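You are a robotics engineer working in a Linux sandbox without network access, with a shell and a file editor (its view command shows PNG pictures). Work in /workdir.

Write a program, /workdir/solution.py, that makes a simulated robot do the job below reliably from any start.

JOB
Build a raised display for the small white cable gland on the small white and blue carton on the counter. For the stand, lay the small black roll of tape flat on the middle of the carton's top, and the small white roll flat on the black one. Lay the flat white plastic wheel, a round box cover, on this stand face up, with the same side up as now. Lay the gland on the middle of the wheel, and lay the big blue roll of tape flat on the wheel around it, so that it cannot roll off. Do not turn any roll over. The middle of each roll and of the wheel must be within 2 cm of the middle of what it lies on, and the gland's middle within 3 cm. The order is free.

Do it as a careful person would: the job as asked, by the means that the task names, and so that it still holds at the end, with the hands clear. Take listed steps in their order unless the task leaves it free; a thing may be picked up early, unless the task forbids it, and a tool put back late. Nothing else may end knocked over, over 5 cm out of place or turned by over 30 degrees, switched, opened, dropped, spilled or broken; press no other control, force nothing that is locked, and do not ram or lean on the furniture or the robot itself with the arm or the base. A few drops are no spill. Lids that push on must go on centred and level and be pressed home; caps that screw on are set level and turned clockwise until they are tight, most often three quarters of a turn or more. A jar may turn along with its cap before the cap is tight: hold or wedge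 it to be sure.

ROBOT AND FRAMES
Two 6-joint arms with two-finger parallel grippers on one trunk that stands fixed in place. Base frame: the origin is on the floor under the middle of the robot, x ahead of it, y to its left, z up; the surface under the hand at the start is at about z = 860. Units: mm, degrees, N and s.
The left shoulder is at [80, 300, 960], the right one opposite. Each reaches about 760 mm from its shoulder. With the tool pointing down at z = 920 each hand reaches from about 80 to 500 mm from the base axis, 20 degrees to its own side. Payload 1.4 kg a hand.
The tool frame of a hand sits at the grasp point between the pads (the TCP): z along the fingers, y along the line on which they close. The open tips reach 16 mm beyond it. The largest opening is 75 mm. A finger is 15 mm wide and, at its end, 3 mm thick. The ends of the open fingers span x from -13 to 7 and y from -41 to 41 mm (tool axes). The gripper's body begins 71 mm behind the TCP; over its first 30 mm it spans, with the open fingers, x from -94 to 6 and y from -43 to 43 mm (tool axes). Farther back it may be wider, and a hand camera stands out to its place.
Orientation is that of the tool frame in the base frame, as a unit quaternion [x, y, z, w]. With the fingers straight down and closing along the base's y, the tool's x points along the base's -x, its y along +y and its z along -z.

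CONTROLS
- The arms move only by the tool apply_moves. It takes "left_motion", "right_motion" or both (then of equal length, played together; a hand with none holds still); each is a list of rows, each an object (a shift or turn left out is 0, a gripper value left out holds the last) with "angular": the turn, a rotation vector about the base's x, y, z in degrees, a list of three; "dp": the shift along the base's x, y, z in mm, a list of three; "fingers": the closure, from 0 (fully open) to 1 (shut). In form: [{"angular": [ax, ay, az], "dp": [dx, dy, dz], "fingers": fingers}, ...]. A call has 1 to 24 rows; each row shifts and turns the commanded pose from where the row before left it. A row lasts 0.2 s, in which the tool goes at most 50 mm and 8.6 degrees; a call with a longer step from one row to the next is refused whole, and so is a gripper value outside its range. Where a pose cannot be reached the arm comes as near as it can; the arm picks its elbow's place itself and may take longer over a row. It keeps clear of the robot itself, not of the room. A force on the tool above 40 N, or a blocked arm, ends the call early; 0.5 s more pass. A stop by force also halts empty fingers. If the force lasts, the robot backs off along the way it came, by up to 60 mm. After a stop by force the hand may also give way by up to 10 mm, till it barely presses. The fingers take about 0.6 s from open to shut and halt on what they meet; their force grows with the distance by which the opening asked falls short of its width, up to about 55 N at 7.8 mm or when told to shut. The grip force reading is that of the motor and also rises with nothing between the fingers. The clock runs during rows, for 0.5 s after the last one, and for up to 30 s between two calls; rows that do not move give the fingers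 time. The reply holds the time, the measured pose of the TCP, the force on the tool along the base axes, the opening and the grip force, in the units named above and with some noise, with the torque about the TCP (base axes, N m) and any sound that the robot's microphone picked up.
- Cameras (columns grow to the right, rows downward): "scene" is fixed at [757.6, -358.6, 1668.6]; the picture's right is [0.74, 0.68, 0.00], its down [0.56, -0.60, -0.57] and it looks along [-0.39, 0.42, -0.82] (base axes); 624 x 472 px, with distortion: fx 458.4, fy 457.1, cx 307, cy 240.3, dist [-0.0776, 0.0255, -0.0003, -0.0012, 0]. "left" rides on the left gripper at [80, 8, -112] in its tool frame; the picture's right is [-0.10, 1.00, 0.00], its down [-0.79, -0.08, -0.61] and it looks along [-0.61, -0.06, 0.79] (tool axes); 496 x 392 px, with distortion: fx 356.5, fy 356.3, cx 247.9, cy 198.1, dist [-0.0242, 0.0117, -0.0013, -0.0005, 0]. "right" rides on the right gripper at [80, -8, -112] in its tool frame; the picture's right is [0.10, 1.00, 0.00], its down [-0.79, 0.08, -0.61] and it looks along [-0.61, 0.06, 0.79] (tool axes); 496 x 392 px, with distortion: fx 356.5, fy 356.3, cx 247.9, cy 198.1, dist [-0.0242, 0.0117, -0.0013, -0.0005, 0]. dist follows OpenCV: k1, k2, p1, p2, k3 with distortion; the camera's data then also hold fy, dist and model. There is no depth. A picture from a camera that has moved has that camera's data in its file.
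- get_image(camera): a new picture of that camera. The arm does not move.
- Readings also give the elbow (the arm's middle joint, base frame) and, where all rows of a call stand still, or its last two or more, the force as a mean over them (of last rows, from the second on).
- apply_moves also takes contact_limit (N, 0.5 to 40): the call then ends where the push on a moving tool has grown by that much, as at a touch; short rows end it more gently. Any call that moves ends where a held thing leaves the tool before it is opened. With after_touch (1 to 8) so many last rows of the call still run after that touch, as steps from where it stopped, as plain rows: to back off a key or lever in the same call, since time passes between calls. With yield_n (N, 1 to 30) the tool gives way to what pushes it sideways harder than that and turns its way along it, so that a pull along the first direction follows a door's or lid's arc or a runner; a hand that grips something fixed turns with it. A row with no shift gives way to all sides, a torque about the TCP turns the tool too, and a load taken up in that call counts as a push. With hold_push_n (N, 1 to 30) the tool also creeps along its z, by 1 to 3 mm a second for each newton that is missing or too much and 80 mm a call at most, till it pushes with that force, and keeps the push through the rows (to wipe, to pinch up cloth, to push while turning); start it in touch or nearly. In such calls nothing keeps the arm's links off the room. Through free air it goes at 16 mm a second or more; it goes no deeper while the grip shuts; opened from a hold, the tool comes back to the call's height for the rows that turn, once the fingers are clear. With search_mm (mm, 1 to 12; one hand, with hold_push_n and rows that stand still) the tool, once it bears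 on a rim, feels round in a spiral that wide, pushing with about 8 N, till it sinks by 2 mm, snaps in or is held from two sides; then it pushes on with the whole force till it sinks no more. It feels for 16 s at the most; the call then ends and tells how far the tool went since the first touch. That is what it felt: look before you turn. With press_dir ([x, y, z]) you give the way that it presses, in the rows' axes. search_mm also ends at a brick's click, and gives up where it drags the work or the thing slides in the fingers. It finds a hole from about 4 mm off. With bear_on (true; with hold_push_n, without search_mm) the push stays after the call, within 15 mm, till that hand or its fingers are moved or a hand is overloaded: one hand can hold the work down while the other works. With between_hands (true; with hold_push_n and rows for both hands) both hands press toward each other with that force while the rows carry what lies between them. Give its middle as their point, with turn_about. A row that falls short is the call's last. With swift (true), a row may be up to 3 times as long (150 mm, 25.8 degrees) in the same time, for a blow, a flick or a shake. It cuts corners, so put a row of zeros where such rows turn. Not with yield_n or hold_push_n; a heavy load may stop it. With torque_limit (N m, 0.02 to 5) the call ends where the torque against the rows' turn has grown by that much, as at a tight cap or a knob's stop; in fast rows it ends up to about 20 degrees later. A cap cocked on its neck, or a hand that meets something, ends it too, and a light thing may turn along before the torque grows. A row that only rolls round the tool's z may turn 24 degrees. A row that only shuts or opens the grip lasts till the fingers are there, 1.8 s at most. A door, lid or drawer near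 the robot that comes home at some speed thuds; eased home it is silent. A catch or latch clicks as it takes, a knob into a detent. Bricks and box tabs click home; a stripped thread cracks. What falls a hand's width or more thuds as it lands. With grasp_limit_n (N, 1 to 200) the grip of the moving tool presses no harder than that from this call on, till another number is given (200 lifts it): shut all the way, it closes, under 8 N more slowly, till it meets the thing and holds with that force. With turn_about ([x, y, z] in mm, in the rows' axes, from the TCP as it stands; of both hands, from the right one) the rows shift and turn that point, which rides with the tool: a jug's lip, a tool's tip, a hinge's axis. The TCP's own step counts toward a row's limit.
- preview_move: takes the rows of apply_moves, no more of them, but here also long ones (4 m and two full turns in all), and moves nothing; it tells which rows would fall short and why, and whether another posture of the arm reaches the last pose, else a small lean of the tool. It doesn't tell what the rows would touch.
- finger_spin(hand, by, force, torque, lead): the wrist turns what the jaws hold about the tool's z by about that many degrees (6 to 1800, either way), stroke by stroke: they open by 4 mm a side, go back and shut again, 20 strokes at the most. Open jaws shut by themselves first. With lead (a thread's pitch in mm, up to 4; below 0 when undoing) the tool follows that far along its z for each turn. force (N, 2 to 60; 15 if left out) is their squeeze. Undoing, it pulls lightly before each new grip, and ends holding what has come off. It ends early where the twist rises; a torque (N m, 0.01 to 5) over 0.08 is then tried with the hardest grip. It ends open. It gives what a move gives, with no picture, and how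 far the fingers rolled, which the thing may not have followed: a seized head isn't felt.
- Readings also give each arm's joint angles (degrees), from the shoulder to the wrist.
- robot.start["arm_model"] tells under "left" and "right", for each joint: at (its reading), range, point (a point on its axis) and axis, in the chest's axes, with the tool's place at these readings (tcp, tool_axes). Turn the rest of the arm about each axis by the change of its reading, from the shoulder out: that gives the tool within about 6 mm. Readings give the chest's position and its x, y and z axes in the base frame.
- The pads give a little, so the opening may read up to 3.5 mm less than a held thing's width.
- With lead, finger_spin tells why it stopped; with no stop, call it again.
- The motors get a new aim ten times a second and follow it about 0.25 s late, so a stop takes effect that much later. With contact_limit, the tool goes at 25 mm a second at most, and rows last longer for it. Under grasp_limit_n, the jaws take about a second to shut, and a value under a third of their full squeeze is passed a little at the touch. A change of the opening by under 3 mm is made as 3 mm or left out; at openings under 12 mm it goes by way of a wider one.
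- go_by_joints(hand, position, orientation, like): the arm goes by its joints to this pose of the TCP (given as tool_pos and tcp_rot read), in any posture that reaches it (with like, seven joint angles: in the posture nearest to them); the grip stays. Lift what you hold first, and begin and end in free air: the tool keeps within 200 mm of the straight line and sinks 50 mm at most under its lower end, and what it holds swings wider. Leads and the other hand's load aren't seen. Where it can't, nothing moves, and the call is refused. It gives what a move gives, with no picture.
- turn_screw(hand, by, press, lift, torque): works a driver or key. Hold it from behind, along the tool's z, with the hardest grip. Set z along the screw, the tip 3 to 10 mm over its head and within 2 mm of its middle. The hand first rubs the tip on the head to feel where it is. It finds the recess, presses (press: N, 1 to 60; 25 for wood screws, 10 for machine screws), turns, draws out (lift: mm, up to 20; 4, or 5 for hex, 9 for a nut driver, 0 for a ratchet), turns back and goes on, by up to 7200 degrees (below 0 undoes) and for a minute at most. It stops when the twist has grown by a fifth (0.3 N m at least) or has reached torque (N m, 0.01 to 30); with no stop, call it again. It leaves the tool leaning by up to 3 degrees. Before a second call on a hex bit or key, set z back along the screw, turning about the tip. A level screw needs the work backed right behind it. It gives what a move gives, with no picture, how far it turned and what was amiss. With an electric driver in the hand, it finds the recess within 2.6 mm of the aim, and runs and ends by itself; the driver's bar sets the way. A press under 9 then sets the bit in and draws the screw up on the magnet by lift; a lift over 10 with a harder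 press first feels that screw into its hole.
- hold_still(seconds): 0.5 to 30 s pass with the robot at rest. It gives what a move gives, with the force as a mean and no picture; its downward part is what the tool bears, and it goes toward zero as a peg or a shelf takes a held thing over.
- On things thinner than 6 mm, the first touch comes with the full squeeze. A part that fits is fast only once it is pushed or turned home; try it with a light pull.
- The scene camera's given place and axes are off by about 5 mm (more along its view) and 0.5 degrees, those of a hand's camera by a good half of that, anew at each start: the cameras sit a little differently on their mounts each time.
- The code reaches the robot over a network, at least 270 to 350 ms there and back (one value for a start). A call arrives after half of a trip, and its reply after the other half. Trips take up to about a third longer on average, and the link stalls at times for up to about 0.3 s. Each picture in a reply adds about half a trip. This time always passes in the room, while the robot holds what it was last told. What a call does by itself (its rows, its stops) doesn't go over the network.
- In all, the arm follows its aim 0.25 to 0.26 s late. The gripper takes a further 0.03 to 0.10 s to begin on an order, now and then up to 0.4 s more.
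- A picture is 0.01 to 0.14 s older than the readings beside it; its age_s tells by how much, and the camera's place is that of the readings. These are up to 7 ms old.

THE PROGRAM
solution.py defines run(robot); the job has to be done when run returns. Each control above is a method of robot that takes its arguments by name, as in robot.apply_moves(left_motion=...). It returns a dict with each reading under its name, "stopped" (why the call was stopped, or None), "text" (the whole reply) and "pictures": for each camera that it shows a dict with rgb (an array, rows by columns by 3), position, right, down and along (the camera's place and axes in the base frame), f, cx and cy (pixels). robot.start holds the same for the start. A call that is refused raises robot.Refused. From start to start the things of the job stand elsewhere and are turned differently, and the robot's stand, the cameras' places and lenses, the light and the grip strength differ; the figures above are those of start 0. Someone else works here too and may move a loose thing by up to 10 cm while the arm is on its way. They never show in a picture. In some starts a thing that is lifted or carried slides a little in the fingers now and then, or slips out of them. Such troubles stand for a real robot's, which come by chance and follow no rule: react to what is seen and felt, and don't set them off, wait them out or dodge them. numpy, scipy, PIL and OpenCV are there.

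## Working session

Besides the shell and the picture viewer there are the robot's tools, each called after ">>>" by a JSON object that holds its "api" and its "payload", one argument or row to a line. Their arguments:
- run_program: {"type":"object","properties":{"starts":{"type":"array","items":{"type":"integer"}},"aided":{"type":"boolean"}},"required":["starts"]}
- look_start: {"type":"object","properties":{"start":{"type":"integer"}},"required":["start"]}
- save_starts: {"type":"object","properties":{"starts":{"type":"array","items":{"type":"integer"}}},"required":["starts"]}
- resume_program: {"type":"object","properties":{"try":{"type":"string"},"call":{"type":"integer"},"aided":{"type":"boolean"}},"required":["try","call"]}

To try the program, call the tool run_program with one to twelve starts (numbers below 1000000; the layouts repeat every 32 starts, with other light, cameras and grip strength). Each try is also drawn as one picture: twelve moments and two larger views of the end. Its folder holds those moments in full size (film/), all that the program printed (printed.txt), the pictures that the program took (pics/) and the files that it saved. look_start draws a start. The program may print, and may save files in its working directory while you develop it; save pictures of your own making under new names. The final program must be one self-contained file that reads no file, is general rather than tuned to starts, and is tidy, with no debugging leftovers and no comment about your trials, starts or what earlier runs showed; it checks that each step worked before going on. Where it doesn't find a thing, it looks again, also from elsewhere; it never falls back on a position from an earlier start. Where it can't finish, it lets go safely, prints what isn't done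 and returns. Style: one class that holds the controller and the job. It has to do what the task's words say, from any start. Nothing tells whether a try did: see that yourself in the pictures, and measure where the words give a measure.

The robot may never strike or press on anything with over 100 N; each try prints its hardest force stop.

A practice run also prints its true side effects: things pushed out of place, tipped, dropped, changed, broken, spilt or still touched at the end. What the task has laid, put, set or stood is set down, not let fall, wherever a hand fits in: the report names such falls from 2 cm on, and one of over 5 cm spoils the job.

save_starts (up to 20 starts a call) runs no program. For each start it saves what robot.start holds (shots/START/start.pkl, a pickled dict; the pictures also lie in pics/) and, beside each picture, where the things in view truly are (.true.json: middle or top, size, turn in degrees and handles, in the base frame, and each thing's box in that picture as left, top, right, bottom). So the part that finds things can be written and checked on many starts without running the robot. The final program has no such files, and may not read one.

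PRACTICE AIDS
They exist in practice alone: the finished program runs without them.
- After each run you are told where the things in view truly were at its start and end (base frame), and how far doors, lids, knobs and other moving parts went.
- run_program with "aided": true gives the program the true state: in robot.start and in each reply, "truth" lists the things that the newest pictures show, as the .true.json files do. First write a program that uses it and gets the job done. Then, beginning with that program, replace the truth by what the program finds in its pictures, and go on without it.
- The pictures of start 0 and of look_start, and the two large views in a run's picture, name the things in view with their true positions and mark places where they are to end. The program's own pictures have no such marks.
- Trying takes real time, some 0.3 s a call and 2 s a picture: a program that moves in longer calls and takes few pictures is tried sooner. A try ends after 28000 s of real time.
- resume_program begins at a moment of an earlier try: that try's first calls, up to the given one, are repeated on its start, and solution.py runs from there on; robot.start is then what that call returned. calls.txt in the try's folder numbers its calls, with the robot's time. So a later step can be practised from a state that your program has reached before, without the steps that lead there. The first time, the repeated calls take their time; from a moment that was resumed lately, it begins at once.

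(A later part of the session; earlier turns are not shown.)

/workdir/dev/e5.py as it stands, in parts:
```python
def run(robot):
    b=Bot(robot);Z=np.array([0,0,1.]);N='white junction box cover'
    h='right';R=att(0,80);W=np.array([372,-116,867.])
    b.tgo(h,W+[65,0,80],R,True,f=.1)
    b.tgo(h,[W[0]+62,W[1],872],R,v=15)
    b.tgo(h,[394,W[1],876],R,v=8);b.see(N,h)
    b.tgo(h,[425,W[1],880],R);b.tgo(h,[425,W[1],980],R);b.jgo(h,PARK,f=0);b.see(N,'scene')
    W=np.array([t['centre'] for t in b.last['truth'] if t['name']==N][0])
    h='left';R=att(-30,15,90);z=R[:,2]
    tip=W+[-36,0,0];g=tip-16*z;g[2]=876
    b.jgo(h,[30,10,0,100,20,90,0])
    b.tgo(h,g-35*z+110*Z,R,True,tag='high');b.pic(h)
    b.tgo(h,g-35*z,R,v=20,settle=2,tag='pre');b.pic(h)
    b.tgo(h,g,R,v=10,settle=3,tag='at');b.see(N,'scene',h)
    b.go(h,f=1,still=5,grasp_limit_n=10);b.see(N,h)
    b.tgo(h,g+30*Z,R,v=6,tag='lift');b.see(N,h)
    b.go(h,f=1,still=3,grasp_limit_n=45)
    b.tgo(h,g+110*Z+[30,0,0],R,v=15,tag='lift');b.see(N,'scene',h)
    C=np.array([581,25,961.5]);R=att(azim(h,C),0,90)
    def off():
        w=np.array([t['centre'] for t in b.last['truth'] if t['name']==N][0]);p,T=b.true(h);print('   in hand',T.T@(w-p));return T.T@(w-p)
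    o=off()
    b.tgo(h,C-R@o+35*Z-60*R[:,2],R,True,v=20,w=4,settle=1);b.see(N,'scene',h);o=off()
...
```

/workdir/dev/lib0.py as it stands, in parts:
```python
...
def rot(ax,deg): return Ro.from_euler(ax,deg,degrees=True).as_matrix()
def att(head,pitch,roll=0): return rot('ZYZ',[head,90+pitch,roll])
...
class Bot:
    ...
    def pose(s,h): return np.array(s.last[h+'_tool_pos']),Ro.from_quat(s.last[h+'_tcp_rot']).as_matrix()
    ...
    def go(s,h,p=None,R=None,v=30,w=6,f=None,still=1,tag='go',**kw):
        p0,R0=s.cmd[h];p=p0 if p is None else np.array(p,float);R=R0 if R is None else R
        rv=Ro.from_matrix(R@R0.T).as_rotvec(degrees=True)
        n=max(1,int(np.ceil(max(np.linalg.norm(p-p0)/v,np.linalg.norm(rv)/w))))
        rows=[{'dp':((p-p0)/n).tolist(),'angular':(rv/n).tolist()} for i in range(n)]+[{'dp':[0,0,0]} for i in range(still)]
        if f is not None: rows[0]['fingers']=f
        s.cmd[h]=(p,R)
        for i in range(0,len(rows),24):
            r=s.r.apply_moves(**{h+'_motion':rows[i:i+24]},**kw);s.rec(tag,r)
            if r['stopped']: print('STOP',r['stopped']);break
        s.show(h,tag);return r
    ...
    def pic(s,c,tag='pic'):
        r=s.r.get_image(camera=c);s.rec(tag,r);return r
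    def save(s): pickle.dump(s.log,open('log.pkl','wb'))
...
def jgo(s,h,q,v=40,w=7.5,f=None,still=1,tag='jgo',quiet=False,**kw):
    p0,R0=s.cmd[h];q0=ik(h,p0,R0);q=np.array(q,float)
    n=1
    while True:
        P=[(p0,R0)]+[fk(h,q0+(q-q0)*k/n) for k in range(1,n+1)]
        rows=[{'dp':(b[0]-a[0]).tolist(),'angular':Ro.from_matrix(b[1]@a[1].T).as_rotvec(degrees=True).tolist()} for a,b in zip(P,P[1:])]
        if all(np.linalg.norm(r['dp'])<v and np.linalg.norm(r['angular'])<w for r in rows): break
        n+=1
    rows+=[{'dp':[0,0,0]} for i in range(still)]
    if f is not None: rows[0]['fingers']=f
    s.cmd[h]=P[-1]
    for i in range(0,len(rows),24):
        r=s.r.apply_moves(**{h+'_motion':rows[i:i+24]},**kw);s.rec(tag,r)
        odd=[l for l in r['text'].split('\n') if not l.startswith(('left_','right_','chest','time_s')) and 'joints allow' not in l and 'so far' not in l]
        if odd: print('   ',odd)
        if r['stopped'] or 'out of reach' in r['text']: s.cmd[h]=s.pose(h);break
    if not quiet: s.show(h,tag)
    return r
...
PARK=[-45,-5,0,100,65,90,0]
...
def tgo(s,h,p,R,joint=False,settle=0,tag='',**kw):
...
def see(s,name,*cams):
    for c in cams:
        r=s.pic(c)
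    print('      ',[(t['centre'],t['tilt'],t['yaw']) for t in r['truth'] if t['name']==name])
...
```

```bash
cd /workdir; tail -32 runs/007_start2/calls.txt | tr '\n' ';'; ls runs/007_start2/film runs/007_start2/pics | tr '\n' ' '; python3 - <<'E'
import cv2,glob,numpy as np
f=sorted(glob.glob('runs/007_start2/pics/*left.png'))[-6:-2]
ims=[cv2.imread(x) for x in f];print(f)
g=sorted(glob.glob('runs/007_start2/film/*'));print(cv2.imread(g[0]).shape)
im2=[cv2.resize(cv2.imread(x),(496,392)) for x in g[5:9]]
cv2.imwrite('viz/a.png',np.vstack([np.hstack([np.rot90(i,-1) for i in ims]+[np.zeros((496,416,3),np.uint8)]),np.hstack(im2)]))
E
```

```text
97 144.6 s apply_moves;98 148.6 s apply_moves;99 149.0 s get_image;100 154.0 s apply_moves;101 157.9 s apply_moves;102 159.9 s apply_moves;103 162.2 s apply_moves;104 162.6 s get_image;105 164.2 s apply_moves;106 166.1 s apply_moves;107 170.0 s apply_moves;108 170.4 s get_image;109 172.1 s apply_moves;110 176.2 s apply_moves;111 176.6 s get_image;112 178.8 s apply_moves;113 179.8 s apply_moves;114 180.9 s apply_moves;115 181.2 s get_image;116 183.3 s apply_moves;117 184.6 s apply_moves;118 185.8 s apply_moves;119 186.2 s get_image;120 186.7 s get_image;121 193.4 s apply_moves;122 193.7 s get_image;123 197.4 s apply_moves;124 197.7 s get_image;125 199.6 s apply_moves;126 201.9 s apply_moves;127 202.3 s get_image;128 202.8 s get_image;runs/007_start2/film: 00_129s.png 01_137s.png 02_145s.png 03_154s.png 04_162s.png 05_170s.png 06_170s.png 07_180s.png 08_186s.png 09_197s.png 10_202s.png 11_203s.png  runs/007_start2/pics: 132_right.json 132_right.png 136_scene.json 136_scene.png 139_left.json 139_left.png 144_left.json 144_left.png 148_scene.json 148_scene.png 149_left.json 149_left.png 151_left.json 151_left.png 154_left.json 154_left.png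 157_scene.json 157_scene.png 158_left.json 158_left.png ['runs/007_start2/pics/139_left.png', 'runs/007_start2/pics/144_left.png', 'runs/007_start2/pics/149_left.png', 'runs/007_start2/pics/151_left.png']
(400, 640, 3)
```

View /workdir/viz/a.png

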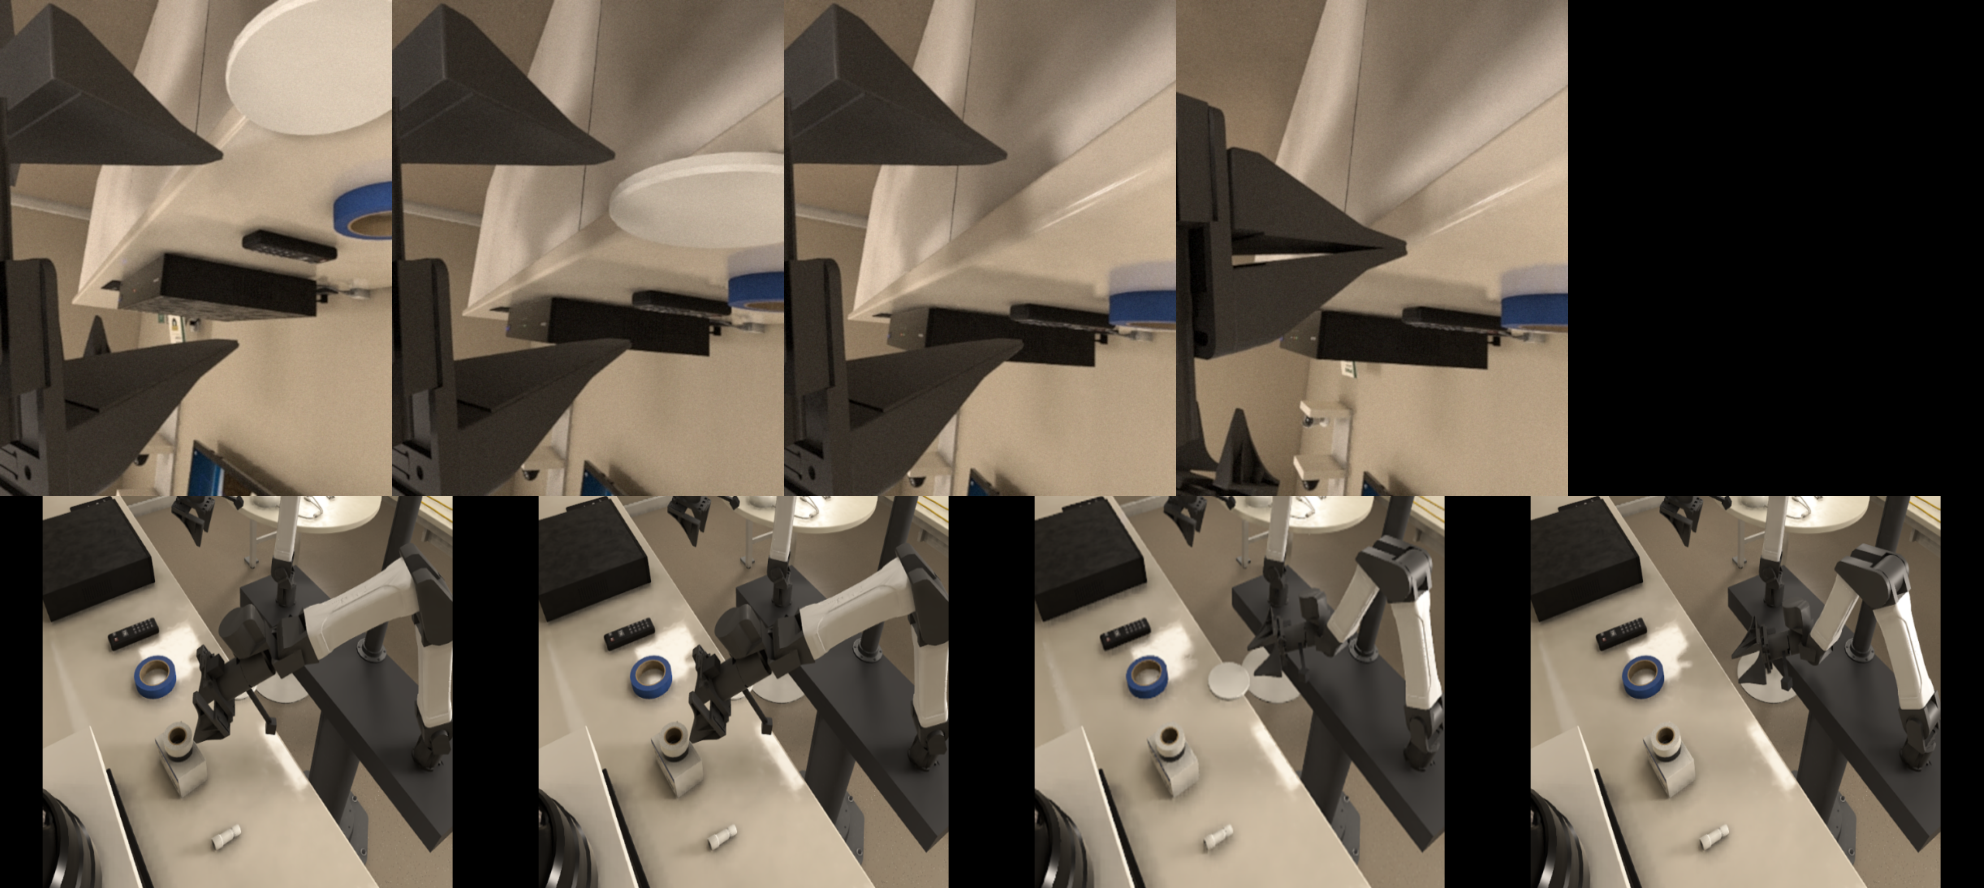

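```bash
cd /workdir; python3 - <<'E'
s=open('dev/lib0.py').read()
s=s.replace("""            if r['stopped']: print('STOP',r['stopped']);break""","""            odd=[l for l in r['text'].split('\\n') if not l.startswith(('left_','right_','chest','time_s')) and 'joints allow' not in l and 'so far' not in l]
            if odd: print('   ',odd)
            if r['stopped'] or 'out of reach' in r['text']: s.cmd[h]=s.pose(h);break""")
s+='''
def prev(s,h,poses,f=None):
    P=[s.cmd[h]]+poses
    rows=[{'dp':(y[0]-x[0]).tolist(),'angular':Ro.from_matrix(y[1]@x[1].T).as_rotvec(degrees=True).tolist()} for x,y in zip(P,P[1:])]
    if f is not None: rows[0]['fingers']=f
    return s.r.preview_move(**{h+'_motion':rows})['text']
Bot.prev=prev
'''
open('dev/lib0.py','w').write(s)
E
cat > dev/e6.py <<'E'
import re
def run(robot):
    b=Bot(robot);Z=np.array([0,0,1.])
    h='left';b.jgo(h,[60,10,0,90,30,90,0],f=0)
    def lowest(p,R,f=None):
        zs=np.arange(960,845,-5.)
        t=b.prev(h,[(np.array([p[0],p[1],1000.]),R)]+[(np.array([p[0],p[1],z]),R) for z in zs],f)
        m=re.search(r'short: rows? (\d+)',t)
        if not m: return 'ok'
        k=int(m.group(1));return (int(zs[k-3]) if k>2 else 'none'),re.search(r'row \d+: ([^;]*)',t).group(1)[-14:]
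    print(b.prev(h,[b.cmd[h]]))
    for x in(150,170,190,210,230): print('down',x,lowest((x,0),att(-90,90,0)))
    for hd in(-30,-45,-60):
        for pi in(10,15,20,25,30):
            R=att(hd,pi,90);d=rot('z',hd)[:,0];print(hd,pi,[lowest(np.array([322,-112,0])-k*d,R,f) for k,f in((16,0),(50,0),(50,.4))])
    b.jgo(h,PARK);h='right';b.jgo(h,[30,10,0,90,30,90,0],f=0)
    for y in(-70,-120,-270):
      for hd in(0,20,40,60,80):
        out=[]
        for pi in(10,20,30):
            R=att(hd,pi,-90);d=rot('z',hd)[:,0];out.append([lowest(np.array([322,y,0])-k*d,R,f) for k,f in((50,0),)])
        print(y,hd,out)
E
cat dev/lib0.py dev/e6.py > solution.py
```

```text
(no output)
```

>>> {"api": "resume_program", "payload": {
  "try": "007_start2",
  "call": 107
}}

```text
start 2: the program ran to its end; ended at 218 s after 99 calls; force stops 0; side effects: none; picture: runs/008_start2/film.png
truly, at the start (base frame, mm): insulating tape middle [474.0, 46.0, 869.0], turned -146.0 degrees; network plug box middle [581.0, 24.0, 890.0], turned -85.0 degrees; insulating tape middle [455.0, 187.0, 869.0], turned 12.0 degrees; white junction box cover middle [420.0, -120.0, 863.0], turned -90.0 degrees; cable gland middle [568.0, 200.0, 870.0], turned -91.0 degrees; masking tape middle [581.0, -168.0, 872.0], turned -153.0 degrees; gland nut middle [538.0, 201.0, 868.0], turned -91.0 degrees; remote control middle [555.0, -406.0, 871.0], turned -92.0 degrees; remote all views button middle [580.0, -407.0, 882.0], slid to -0.0 (shut 0.0, open 2.0); remote power button middle [610.0, -397.0, 882.0], slid to -0.0 (shut 0.0, open 2.0); remote view button middle [610.0, -419.0, 882.0], slid to -0.0 (shut 0.0, open 2.0); left cupboard left door middle [372.0, 343.0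, 448.0], turned to 0.0 degrees (shut 0.0, open 95.0)
truly, at the end (base frame, mm): insulating tape middle [581.0, 22.0, 929.0], turned -143.0 degrees; network plug box middle [581.0, 24.0, 890.0], turned -85.0 degrees; insulating tape middle [581.0, 25.0, 948.0], turned 0.0 degrees; white junction box cover middle [358.0, -112.0, 863.0], turned -99.0 degrees; cable gland middle [568.0, 200.0, 870.0], turned -91.0 degrees; masking tape middle [551.0, -229.0, 872.0], turned -153.0 degrees; gland nut middle [538.0, 201.0, 868.0], turned -91.0 degrees; remote control middle [555.0, -406.0, 871.0], turned -92.0 degrees; remote all views button middle [580.0, -407.0, 882.0], slid to -0.0 (shut 0.0, open 2.0); remote power button middle [610.0, -397.0, 882.0], slid to -0.0 (shut 0.0, open 2.0); remote view button middle [610.0, -419.0, 882.0], slid to -0.0 (shut 0.0, open 2.0); small recorder middle [825.0, 108.0, 883.0], turned -88.0 degrees
truly, parts that move: remote all views button slides from 0 (shut) to 2 (open) mm: -0 at the start, -0 to -0 on the way, -0 at the end; remote power button slides from 0 (shut) to 2 (open) mm: -0 at the start, -0 to -0 on the way, -0 at the end; remote view button slides from 0 (shut) to 2 (open) mm: -0 at the start, -0 to -0 on the way, -0 at the end; left cupboard left door turns from 0 (shut) to 95 (open) degrees: 0 at the start, 0 to 0 on the way, 0 at the end; remote forward button slides from 0 (shut) to 1 (open) mm: -0 at the start, -0 to -0 on the way, -0 at the end; remote play button slides from 0 (shut) to 1 (open) mm: -0 at the start, -0 to -0 on the way, -0 at the end; remote plus button slides from 0 (shut) to 1 (open) mm: -0 at the start, -0 to -0 on the way, -0 at the end; remote zero button slides from 0 (shut) to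 1 (open) mm: -0 at the start, -0 to -0 on the way, -0 at the end
own 230 ok
-30 10 [(865, "e robot's body"), (890, "e robot's body"), (890, "e robot's body")]
-30 15 [(855, "e robot's body"), (905, "e robot's body"), (905, "e robot's body")]
-30 20 ['ok', (900, "e robot's body"), (900, "e robot's body")]
-30 25 ['ok', (895, "e robot's body"), (895, "e robot's body")]
-30 30 ['ok', (890, "e robot's body"), (890, "e robot's body")]
-45 10 [(865, "e robot's body"), (880, "e robot's body"), (880, "e robot's body")]
-45 15 ['ok', (905, "e robot's body"), (905, "e robot's body")]
-45 20 ['ok', (900, "e robot's body"), (900, "e robot's body")]
-45 25 ['ok', (890, "e robot's body"), (890, "e robot's body")]
-45 30 ['ok', (885, "e robot's body"), (885, "e robot's body")]
-60 10 [(865, "e robot's body"), (875, ' the shoulder)'), (875, ' the shoulder)')]
-60 15 ['ok', 'ok', 'ok']
-60 20 ['ok', 'ok', 'ok']
-60 25 ['ok', 'ok', 'ok']
-60 30 ['ok', 'ok', 'ok']
196.8 l jgo [ 265.4  503.5 1015.8] e [ 2.4  0.5 -4.8] [-0.1  0.1 -0.7] F [1.8, 1.8, 1.6] g 75.0 0.1 q [-44.7  -4.6 100.7  64.   89.9  -0.4]
201.1 r jgo [ 467.6  -62.  1050.8] e [-2.3  1.3  2.4] [ 0.4 -0.5  0.2] F [-0.4, -0.3, 0.5] g 75.0 0.1 q [30.3  9.1 91.  29.2 90.   0.2]
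-70 0 [[(870, "e robot's body")], ['ok'], ['ok']]
-70 20 [[(885, ' the shoulder)')], [(895, "e robot's body")], [(880, "e robot's body")]]
-70 40 [[('none', ' the shoulder)')], [(930, ' the shoulder)')], [(885, "e robot's body")]]
-70 60 [[('none', ' the shoulder)')], [(935, ' the shoulder)')], [(875, ' the shoulder)')]]
-70 80 [[(860, ' the shoulder)')], [('none', ' the shoulder)')], [('none', ' the shoulder)')]]
-120 0 [[(870, "e robot's body")], ['ok'], ['ok']]
-120 20 [[(960, ' the shoulder)')], [(895, ' the shoulder)')], [(880, "e robot's body")]]
-120 40 [[('none', ' the shoulder)')], [(955, ' the shoulder)')], [(910, ' the shoulder)')]]
-120 60 [[('none', ' the shoulder)')], [(935, ' the shoulder)')], [(885, ' the shoulder)')]]
-120 80 [[('none', ' the shoulder)')], [('none', ' the shoulder)')], [('none', ' the shoulder)')]]
-270 0 [[('none', ' the shoulder)')], [(945, ' the shoulder)')], [(905, ' the shoulder)')]]
-270 20 [[('none', ' the shoulder)')], [('none', ' the shoulder)')], [(940, "e robot's body")]]
-270 40 [[('none', ' the shoulder)')], [('none', ' the shoulder)')], [('none', ' the shoulder)')]]
-270 60 [[('none', ' the shoulder)')], [('none', ' the shoulder)')], [('none', ' the shoulder)')]]
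-270 80 [[('none', ' the shoulder)')], [('none', ' the shoulder)')], [('none', ' the shoulder)')]]
```

```bash
cd /workdir; head -12 runs/008_start2/printed.txt | cut -c1-200; python3 - <<'E'
s=open('dev/e5.py').read()
a=s.index("    h='right';R=att(0,80)");z=s.index("    b.go(h,f=1,still=5,grasp_limit_n=10)")
s=s[:a]+'''    W=np.array([358,-112,863.5])
    h='left';R=att(-60,20,90);z=R[:,2];d=rot('z',-60)[:,0]
    corner=W+37*rot('z',180-25)[:,0];g=corner-16*d-7*R[:,0];g[2]=876
    b.jgo(h,[60,10,0,90,30,90,0])
    b.tgo(h,g-38*d+110*Z,R,True,tag='high',f=.2);b.pic(h)
    b.tgo(h,g-38*d,R,v=20,settle=2,tag='pre');b.pic(h)
    b.tgo(h,g,R,v=10,settle=3,tag='at');b.see(N,'scene',h)
'''+s[z:]
s=s.replace("def run(robot):\n    b=Bot(robot);","def run(robot):\n    b=Bot(robot)\n    try: job(b)\n    finally: b.save()\ndef job(b):\n    ")
open('dev/e5.py','w').write(s)
E
cat dev/lib0.py dev/e5.py > solution.py
```

```text
172.7 l jgo [ 297.5 -111.4 1035.8] e [  0.8  -1.5 -12.6] [ 1.1  0.6 -0.1] F [0.2, 1.0, -1.8] g 75.0 0.1 q [60.  11.2 90.7 29.3 89.8 -0.1]
every row is in reach
down 150 (880, "e robot's body")
down 170 (880, "e robot's body")
down 190 (880, "e robot's body")
down 210 ok
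down 230 ok
-30 10 [(865, "e robot's body"), (890, "e robot's body"), (890, "e robot's body")]
-30 15 [(855, "e robot's body"), (905, "e robot's body"), (905, "e robot's body")]
-30 20 ['ok', (900, "e robot's body"), (900, "e robot's body")]
-30 25 ['ok', (895, "e robot's body"), (895, "e robot's body")]
-30 30 ['ok', (890, "e robot's body"), (890, "e robot's body")]
```

>>> {"api": "resume_program", "payload": {
  "try": "007_start2",
  "call": 107,
  "aided": true
}}

```text
start 2: the program ran to its end; ended at 321 s after 96 calls; force stops 0; side effects: none; picture: runs/009_start2/film.png
truly, at the start (base frame, mm): insulating tape middle [474.0, 46.0, 869.0], turned -146.0 degrees; network plug box middle [581.0, 24.0, 890.0], turned -85.0 degrees; insulating tape middle [455.0, 187.0, 869.0], turned 12.0 degrees; white junction box cover middle [420.0, -120.0, 863.0], turned -90.0 degrees; cable gland middle [568.0, 200.0, 870.0], turned -91.0 degrees; masking tape middle [581.0, -168.0, 872.0], turned -153.0 degrees; gland nut middle [538.0, 201.0, 868.0], turned -91.0 degrees; remote control middle [555.0, -406.0, 871.0], turned -92.0 degrees; remote all views button middle [580.0, -407.0, 882.0], slid to -0.0 (shut 0.0, open 2.0); remote power button middle [610.0, -397.0, 882.0], slid to -0.0 (shut 0.0, open 2.0); remote view button middle [610.0, -419.0, 882.0], slid to -0.0 (shut 0.0, open 2.0); left cupboard left door middle [372.0, 343.0, 448.0], turned to 0.0 degrees (shut 0.0, open 95.0)
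truly, at the end (base frame, mm): network plug box middle [581.0, 24.0, 890.0], turned -85.0 degrees; white junction box cover middle [580.0, 25.0, 961.0], turned -71.0 degrees; cable gland middle [593.0, 21.0, 974.0], turned -118.0 degrees; masking tape middle [585.0, 27.0, 977.0], turned -133.0 degrees; remote forward button middle [499.0, -417.0, 882.0], slid to -0.0 (shut 0.0, open 1.0); remote play button middle [499.0, -404.0, 882.0], slid to -0.0 (shut 0.0, open 1.0); remote plus button middle [512.0, -417.0, 882.0], slid to -0.0 (shut 0.0, open 1.0); remote zero button middle [512.0, -404.0, 882.0], slid to -0.0 (shut 0.0, open 1.0); remote nine button middle [525.0, -418.0, 882.0], slid to -0.0 (shut 0.0, open 1.0); remote eight button middle [525.0, -405.0, 882.0], slid to -0.0 (shut 0.0, open 1.0); remote six button middle [538.0, -418.0, 882.0], slid to -0.0 (shut 0.0, open 1.0); remote five button middle [538.0, -405.0, 882.0], slid to -0.0 (shut 0.0, open 1.0); remote three button middle [551.0, -419.0, 882.0], slid to -0.0 (shut 0.0, open 1.0); remote control middle [555.0, -406.0, 871.0], turned -92.0 degrees; remote all views button middle [580.0, -407.0, 882.0], slid to -0.0 (shut 0.0, open 2.0); remote view button middle [610.0, -419.0, 882.0], slid to -0.0 (shut 0.0, open 2.0)
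truly, parts that move: remote all views button slides from 0 (shut) to 2 (open) mm: -0 at the start, -0 to -0 on the way, -0 at the end; remote power button slides from 0 (shut) to 2 (open) mm: -0 at the start, -0 to -0 on the way, -0 at the end; remote view button slides from 0 (shut) to 2 (open) mm: -0 at the start, -0 to -0 on the way, -0 at the end; left cupboard left door turns from 0 (shut) to 95 (open) degrees: 0 at the start, 0 to 0 on the way, 0 at the end; left cupboard right door turns from 0 (shut) to 95 (open) degrees: 0 at the start, 0 to 0 on the way, 0 at the end; first dome camera eyeball turns from 0 (shut) to 75 (open) degrees: 40 at the start, 40 to 40 on the way, 40 at the end; remote forward button slides from 0 (shut) to 1 (open) mm: -0 at the start, -0 to -0 on the way, -0 at the end; remote play button slides from 0 (shut) to 1 (open) mm: -0 at the start, -0 to -0 on the way, -0 at the end
 -0.3 -16.1] [-0.5  1.7  0.2] F [1.0, -0.1, -3.4] g 18.9 50.2
       [([541.0, -226.0, 994.0], 4, -157.0)]
   in hand [  6.8 -42.2   5.7]
255 r  [ 555.4   58.8 1017.3] e [-0.2  0.1  0.9] [ 0.1  0.6 -0.1] F [-6.8, -4.5, -4.0] g 18.9 50.3
       [([582.0, 25.0, 1010.0], 2, -133.0)]
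   in hand [  4.6 -43.    5.3]
261 r  [552.   57.  994.9] e [-2.3 -1.7  0.5] [-0.3  1.   0. ] F [-5.2, -4.9, -3.5] g 18.9 50.4
       [([579.0, 23.0, 987.0], 3, -133.0)]
264 r  [557.6  61.5 984.9] e [3.3 2.8 6.5] [ 1.3 -1.2  0.2] F [6.0, 4.4, 4.1] g 18.9 50.0
       [([585.0, 28.0, 978.0], 0, -133.0)]
266.3 r go [554.5  69.  994.6] e [2.6 2.4 3.5] [ 1.3 -1.3  0.1] F [3.1, 2.7, 2.1] g 33.8 0.0 q [36.2 40.6 61.6 22.3 88.2  0.9]
268 r  [ 553.6   58.7 1037.2] e [-0.7 -0.   2.8] [ 1.2 -1.   0.2] F [-5.9, -5.3, -3.9] g 33.8 0.0
       [([585.0, 28.0, 977.0], 0, -133.0)]
274.7 r jgo [ 265.  -502.7 1018.6] e [ 2.   0.3 -2. ] [-0.2 -0.7  0.7] F [0.8, -1.1, -0.4] g 75.0 0.1 q [-44.8  -5.4 100.9  63.9  89.6  -0.4]
278 l  [525.6 197.3 952.2] e [ 1.6 -2.7  3.7] [ 0.  -0.3 -0.4] F [-2.1, 0.5, 1.2] g 44.9 0.0
282 l  [553.4 199.3 908.4] e [-0.6 -0.7 -0.1] [-0.1  0.4  0.1] F [-5.0, 1.3, -0.9] g 44.9 0.1
288 l at [553.9 200.  877.2] e [-0.1  0.  -1.3] [-0.2 -0.3  0.2] F [-0.3, 0.4, 0.5] g 44.9 0.0
       [([568.0, 200.0, 870.0], 92, -91.0)]
291.8 l go [556.1 196.6 885.1] e [ 2.8 -2.3  3.6] [-0.2 -0.2 -0.1] F [2.5, -1.0, 1.6] g 15.5 23.0 q [ 13.2  26.3 104.8   2.   97.    9.7]
295 l lift [ 555.6  197.9 1026.2] e [ 1.6 -2.1 -2.3] [-0.1 -0.  -0.2] F [-2.7, 0.6, -2.7] g 15.5 22.5
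       [([571.0, 196.0, 1018.0], 92, -92.0)]
   in hand [-5.2 -1.6 16.7]
301 l  [ 575.2   30.2 1033.7] e [0.  0.2 5.1] [0.1 0.1 0.5] F [-3.0, 1.4, -1.8] g 15.5 22.4
       [([588.0, 24.0, 1026.0], 92, -118.0)]
306 l  [ 576.4   29.5 1004. ] e [ 1.2 -0.5 -1.7] [0.5 1.1 0.4] F [1.5, 0.9, -1.5] g 15.5 23.1
       [([590.0, 23.0, 996.0], 91, -118.0)]
309 l  [579.4  27.9 981.2] e [ 4.2 -2.1  1.5] [-0.1 -0.3  0.4] F [6.5, -3.8, 3.4] g 15.5 23.0
       [([593.0, 21.0, 974.0], 93, -118.0)]
311.7 l go [579.1  25.3 988.7] e [ 3.3 -1.3 -1.1] [0.  0.  0.3] F [4.7, -3.6, 1.0] g 29.6 0.0 q [27.4 39.8 59.2 33.6 88.5  0.9]
314 l  [ 577.3   28.7 1050.4] e [ 2.1 -1.3  6.7] [-0.4 -0.9  0.3] F [-11.9, 6.1, -6.9] g 29.6 0.1
       [([593.0, 21.0, 974.0], 92, -118.0)]
319.9 l jgo [ 267.4  501.3 1023.4] e [ 4.4 -1.7  2.8] [ 0.1 -0.3 -1. ] F [2.4, 1.7, 1.2] g 29.6 0.2 q [-44.2  -4.7  99.1  65.3  89.9  -0.1]
       [([593.0, 21.0, 974.0], 92, -118.0)]
```

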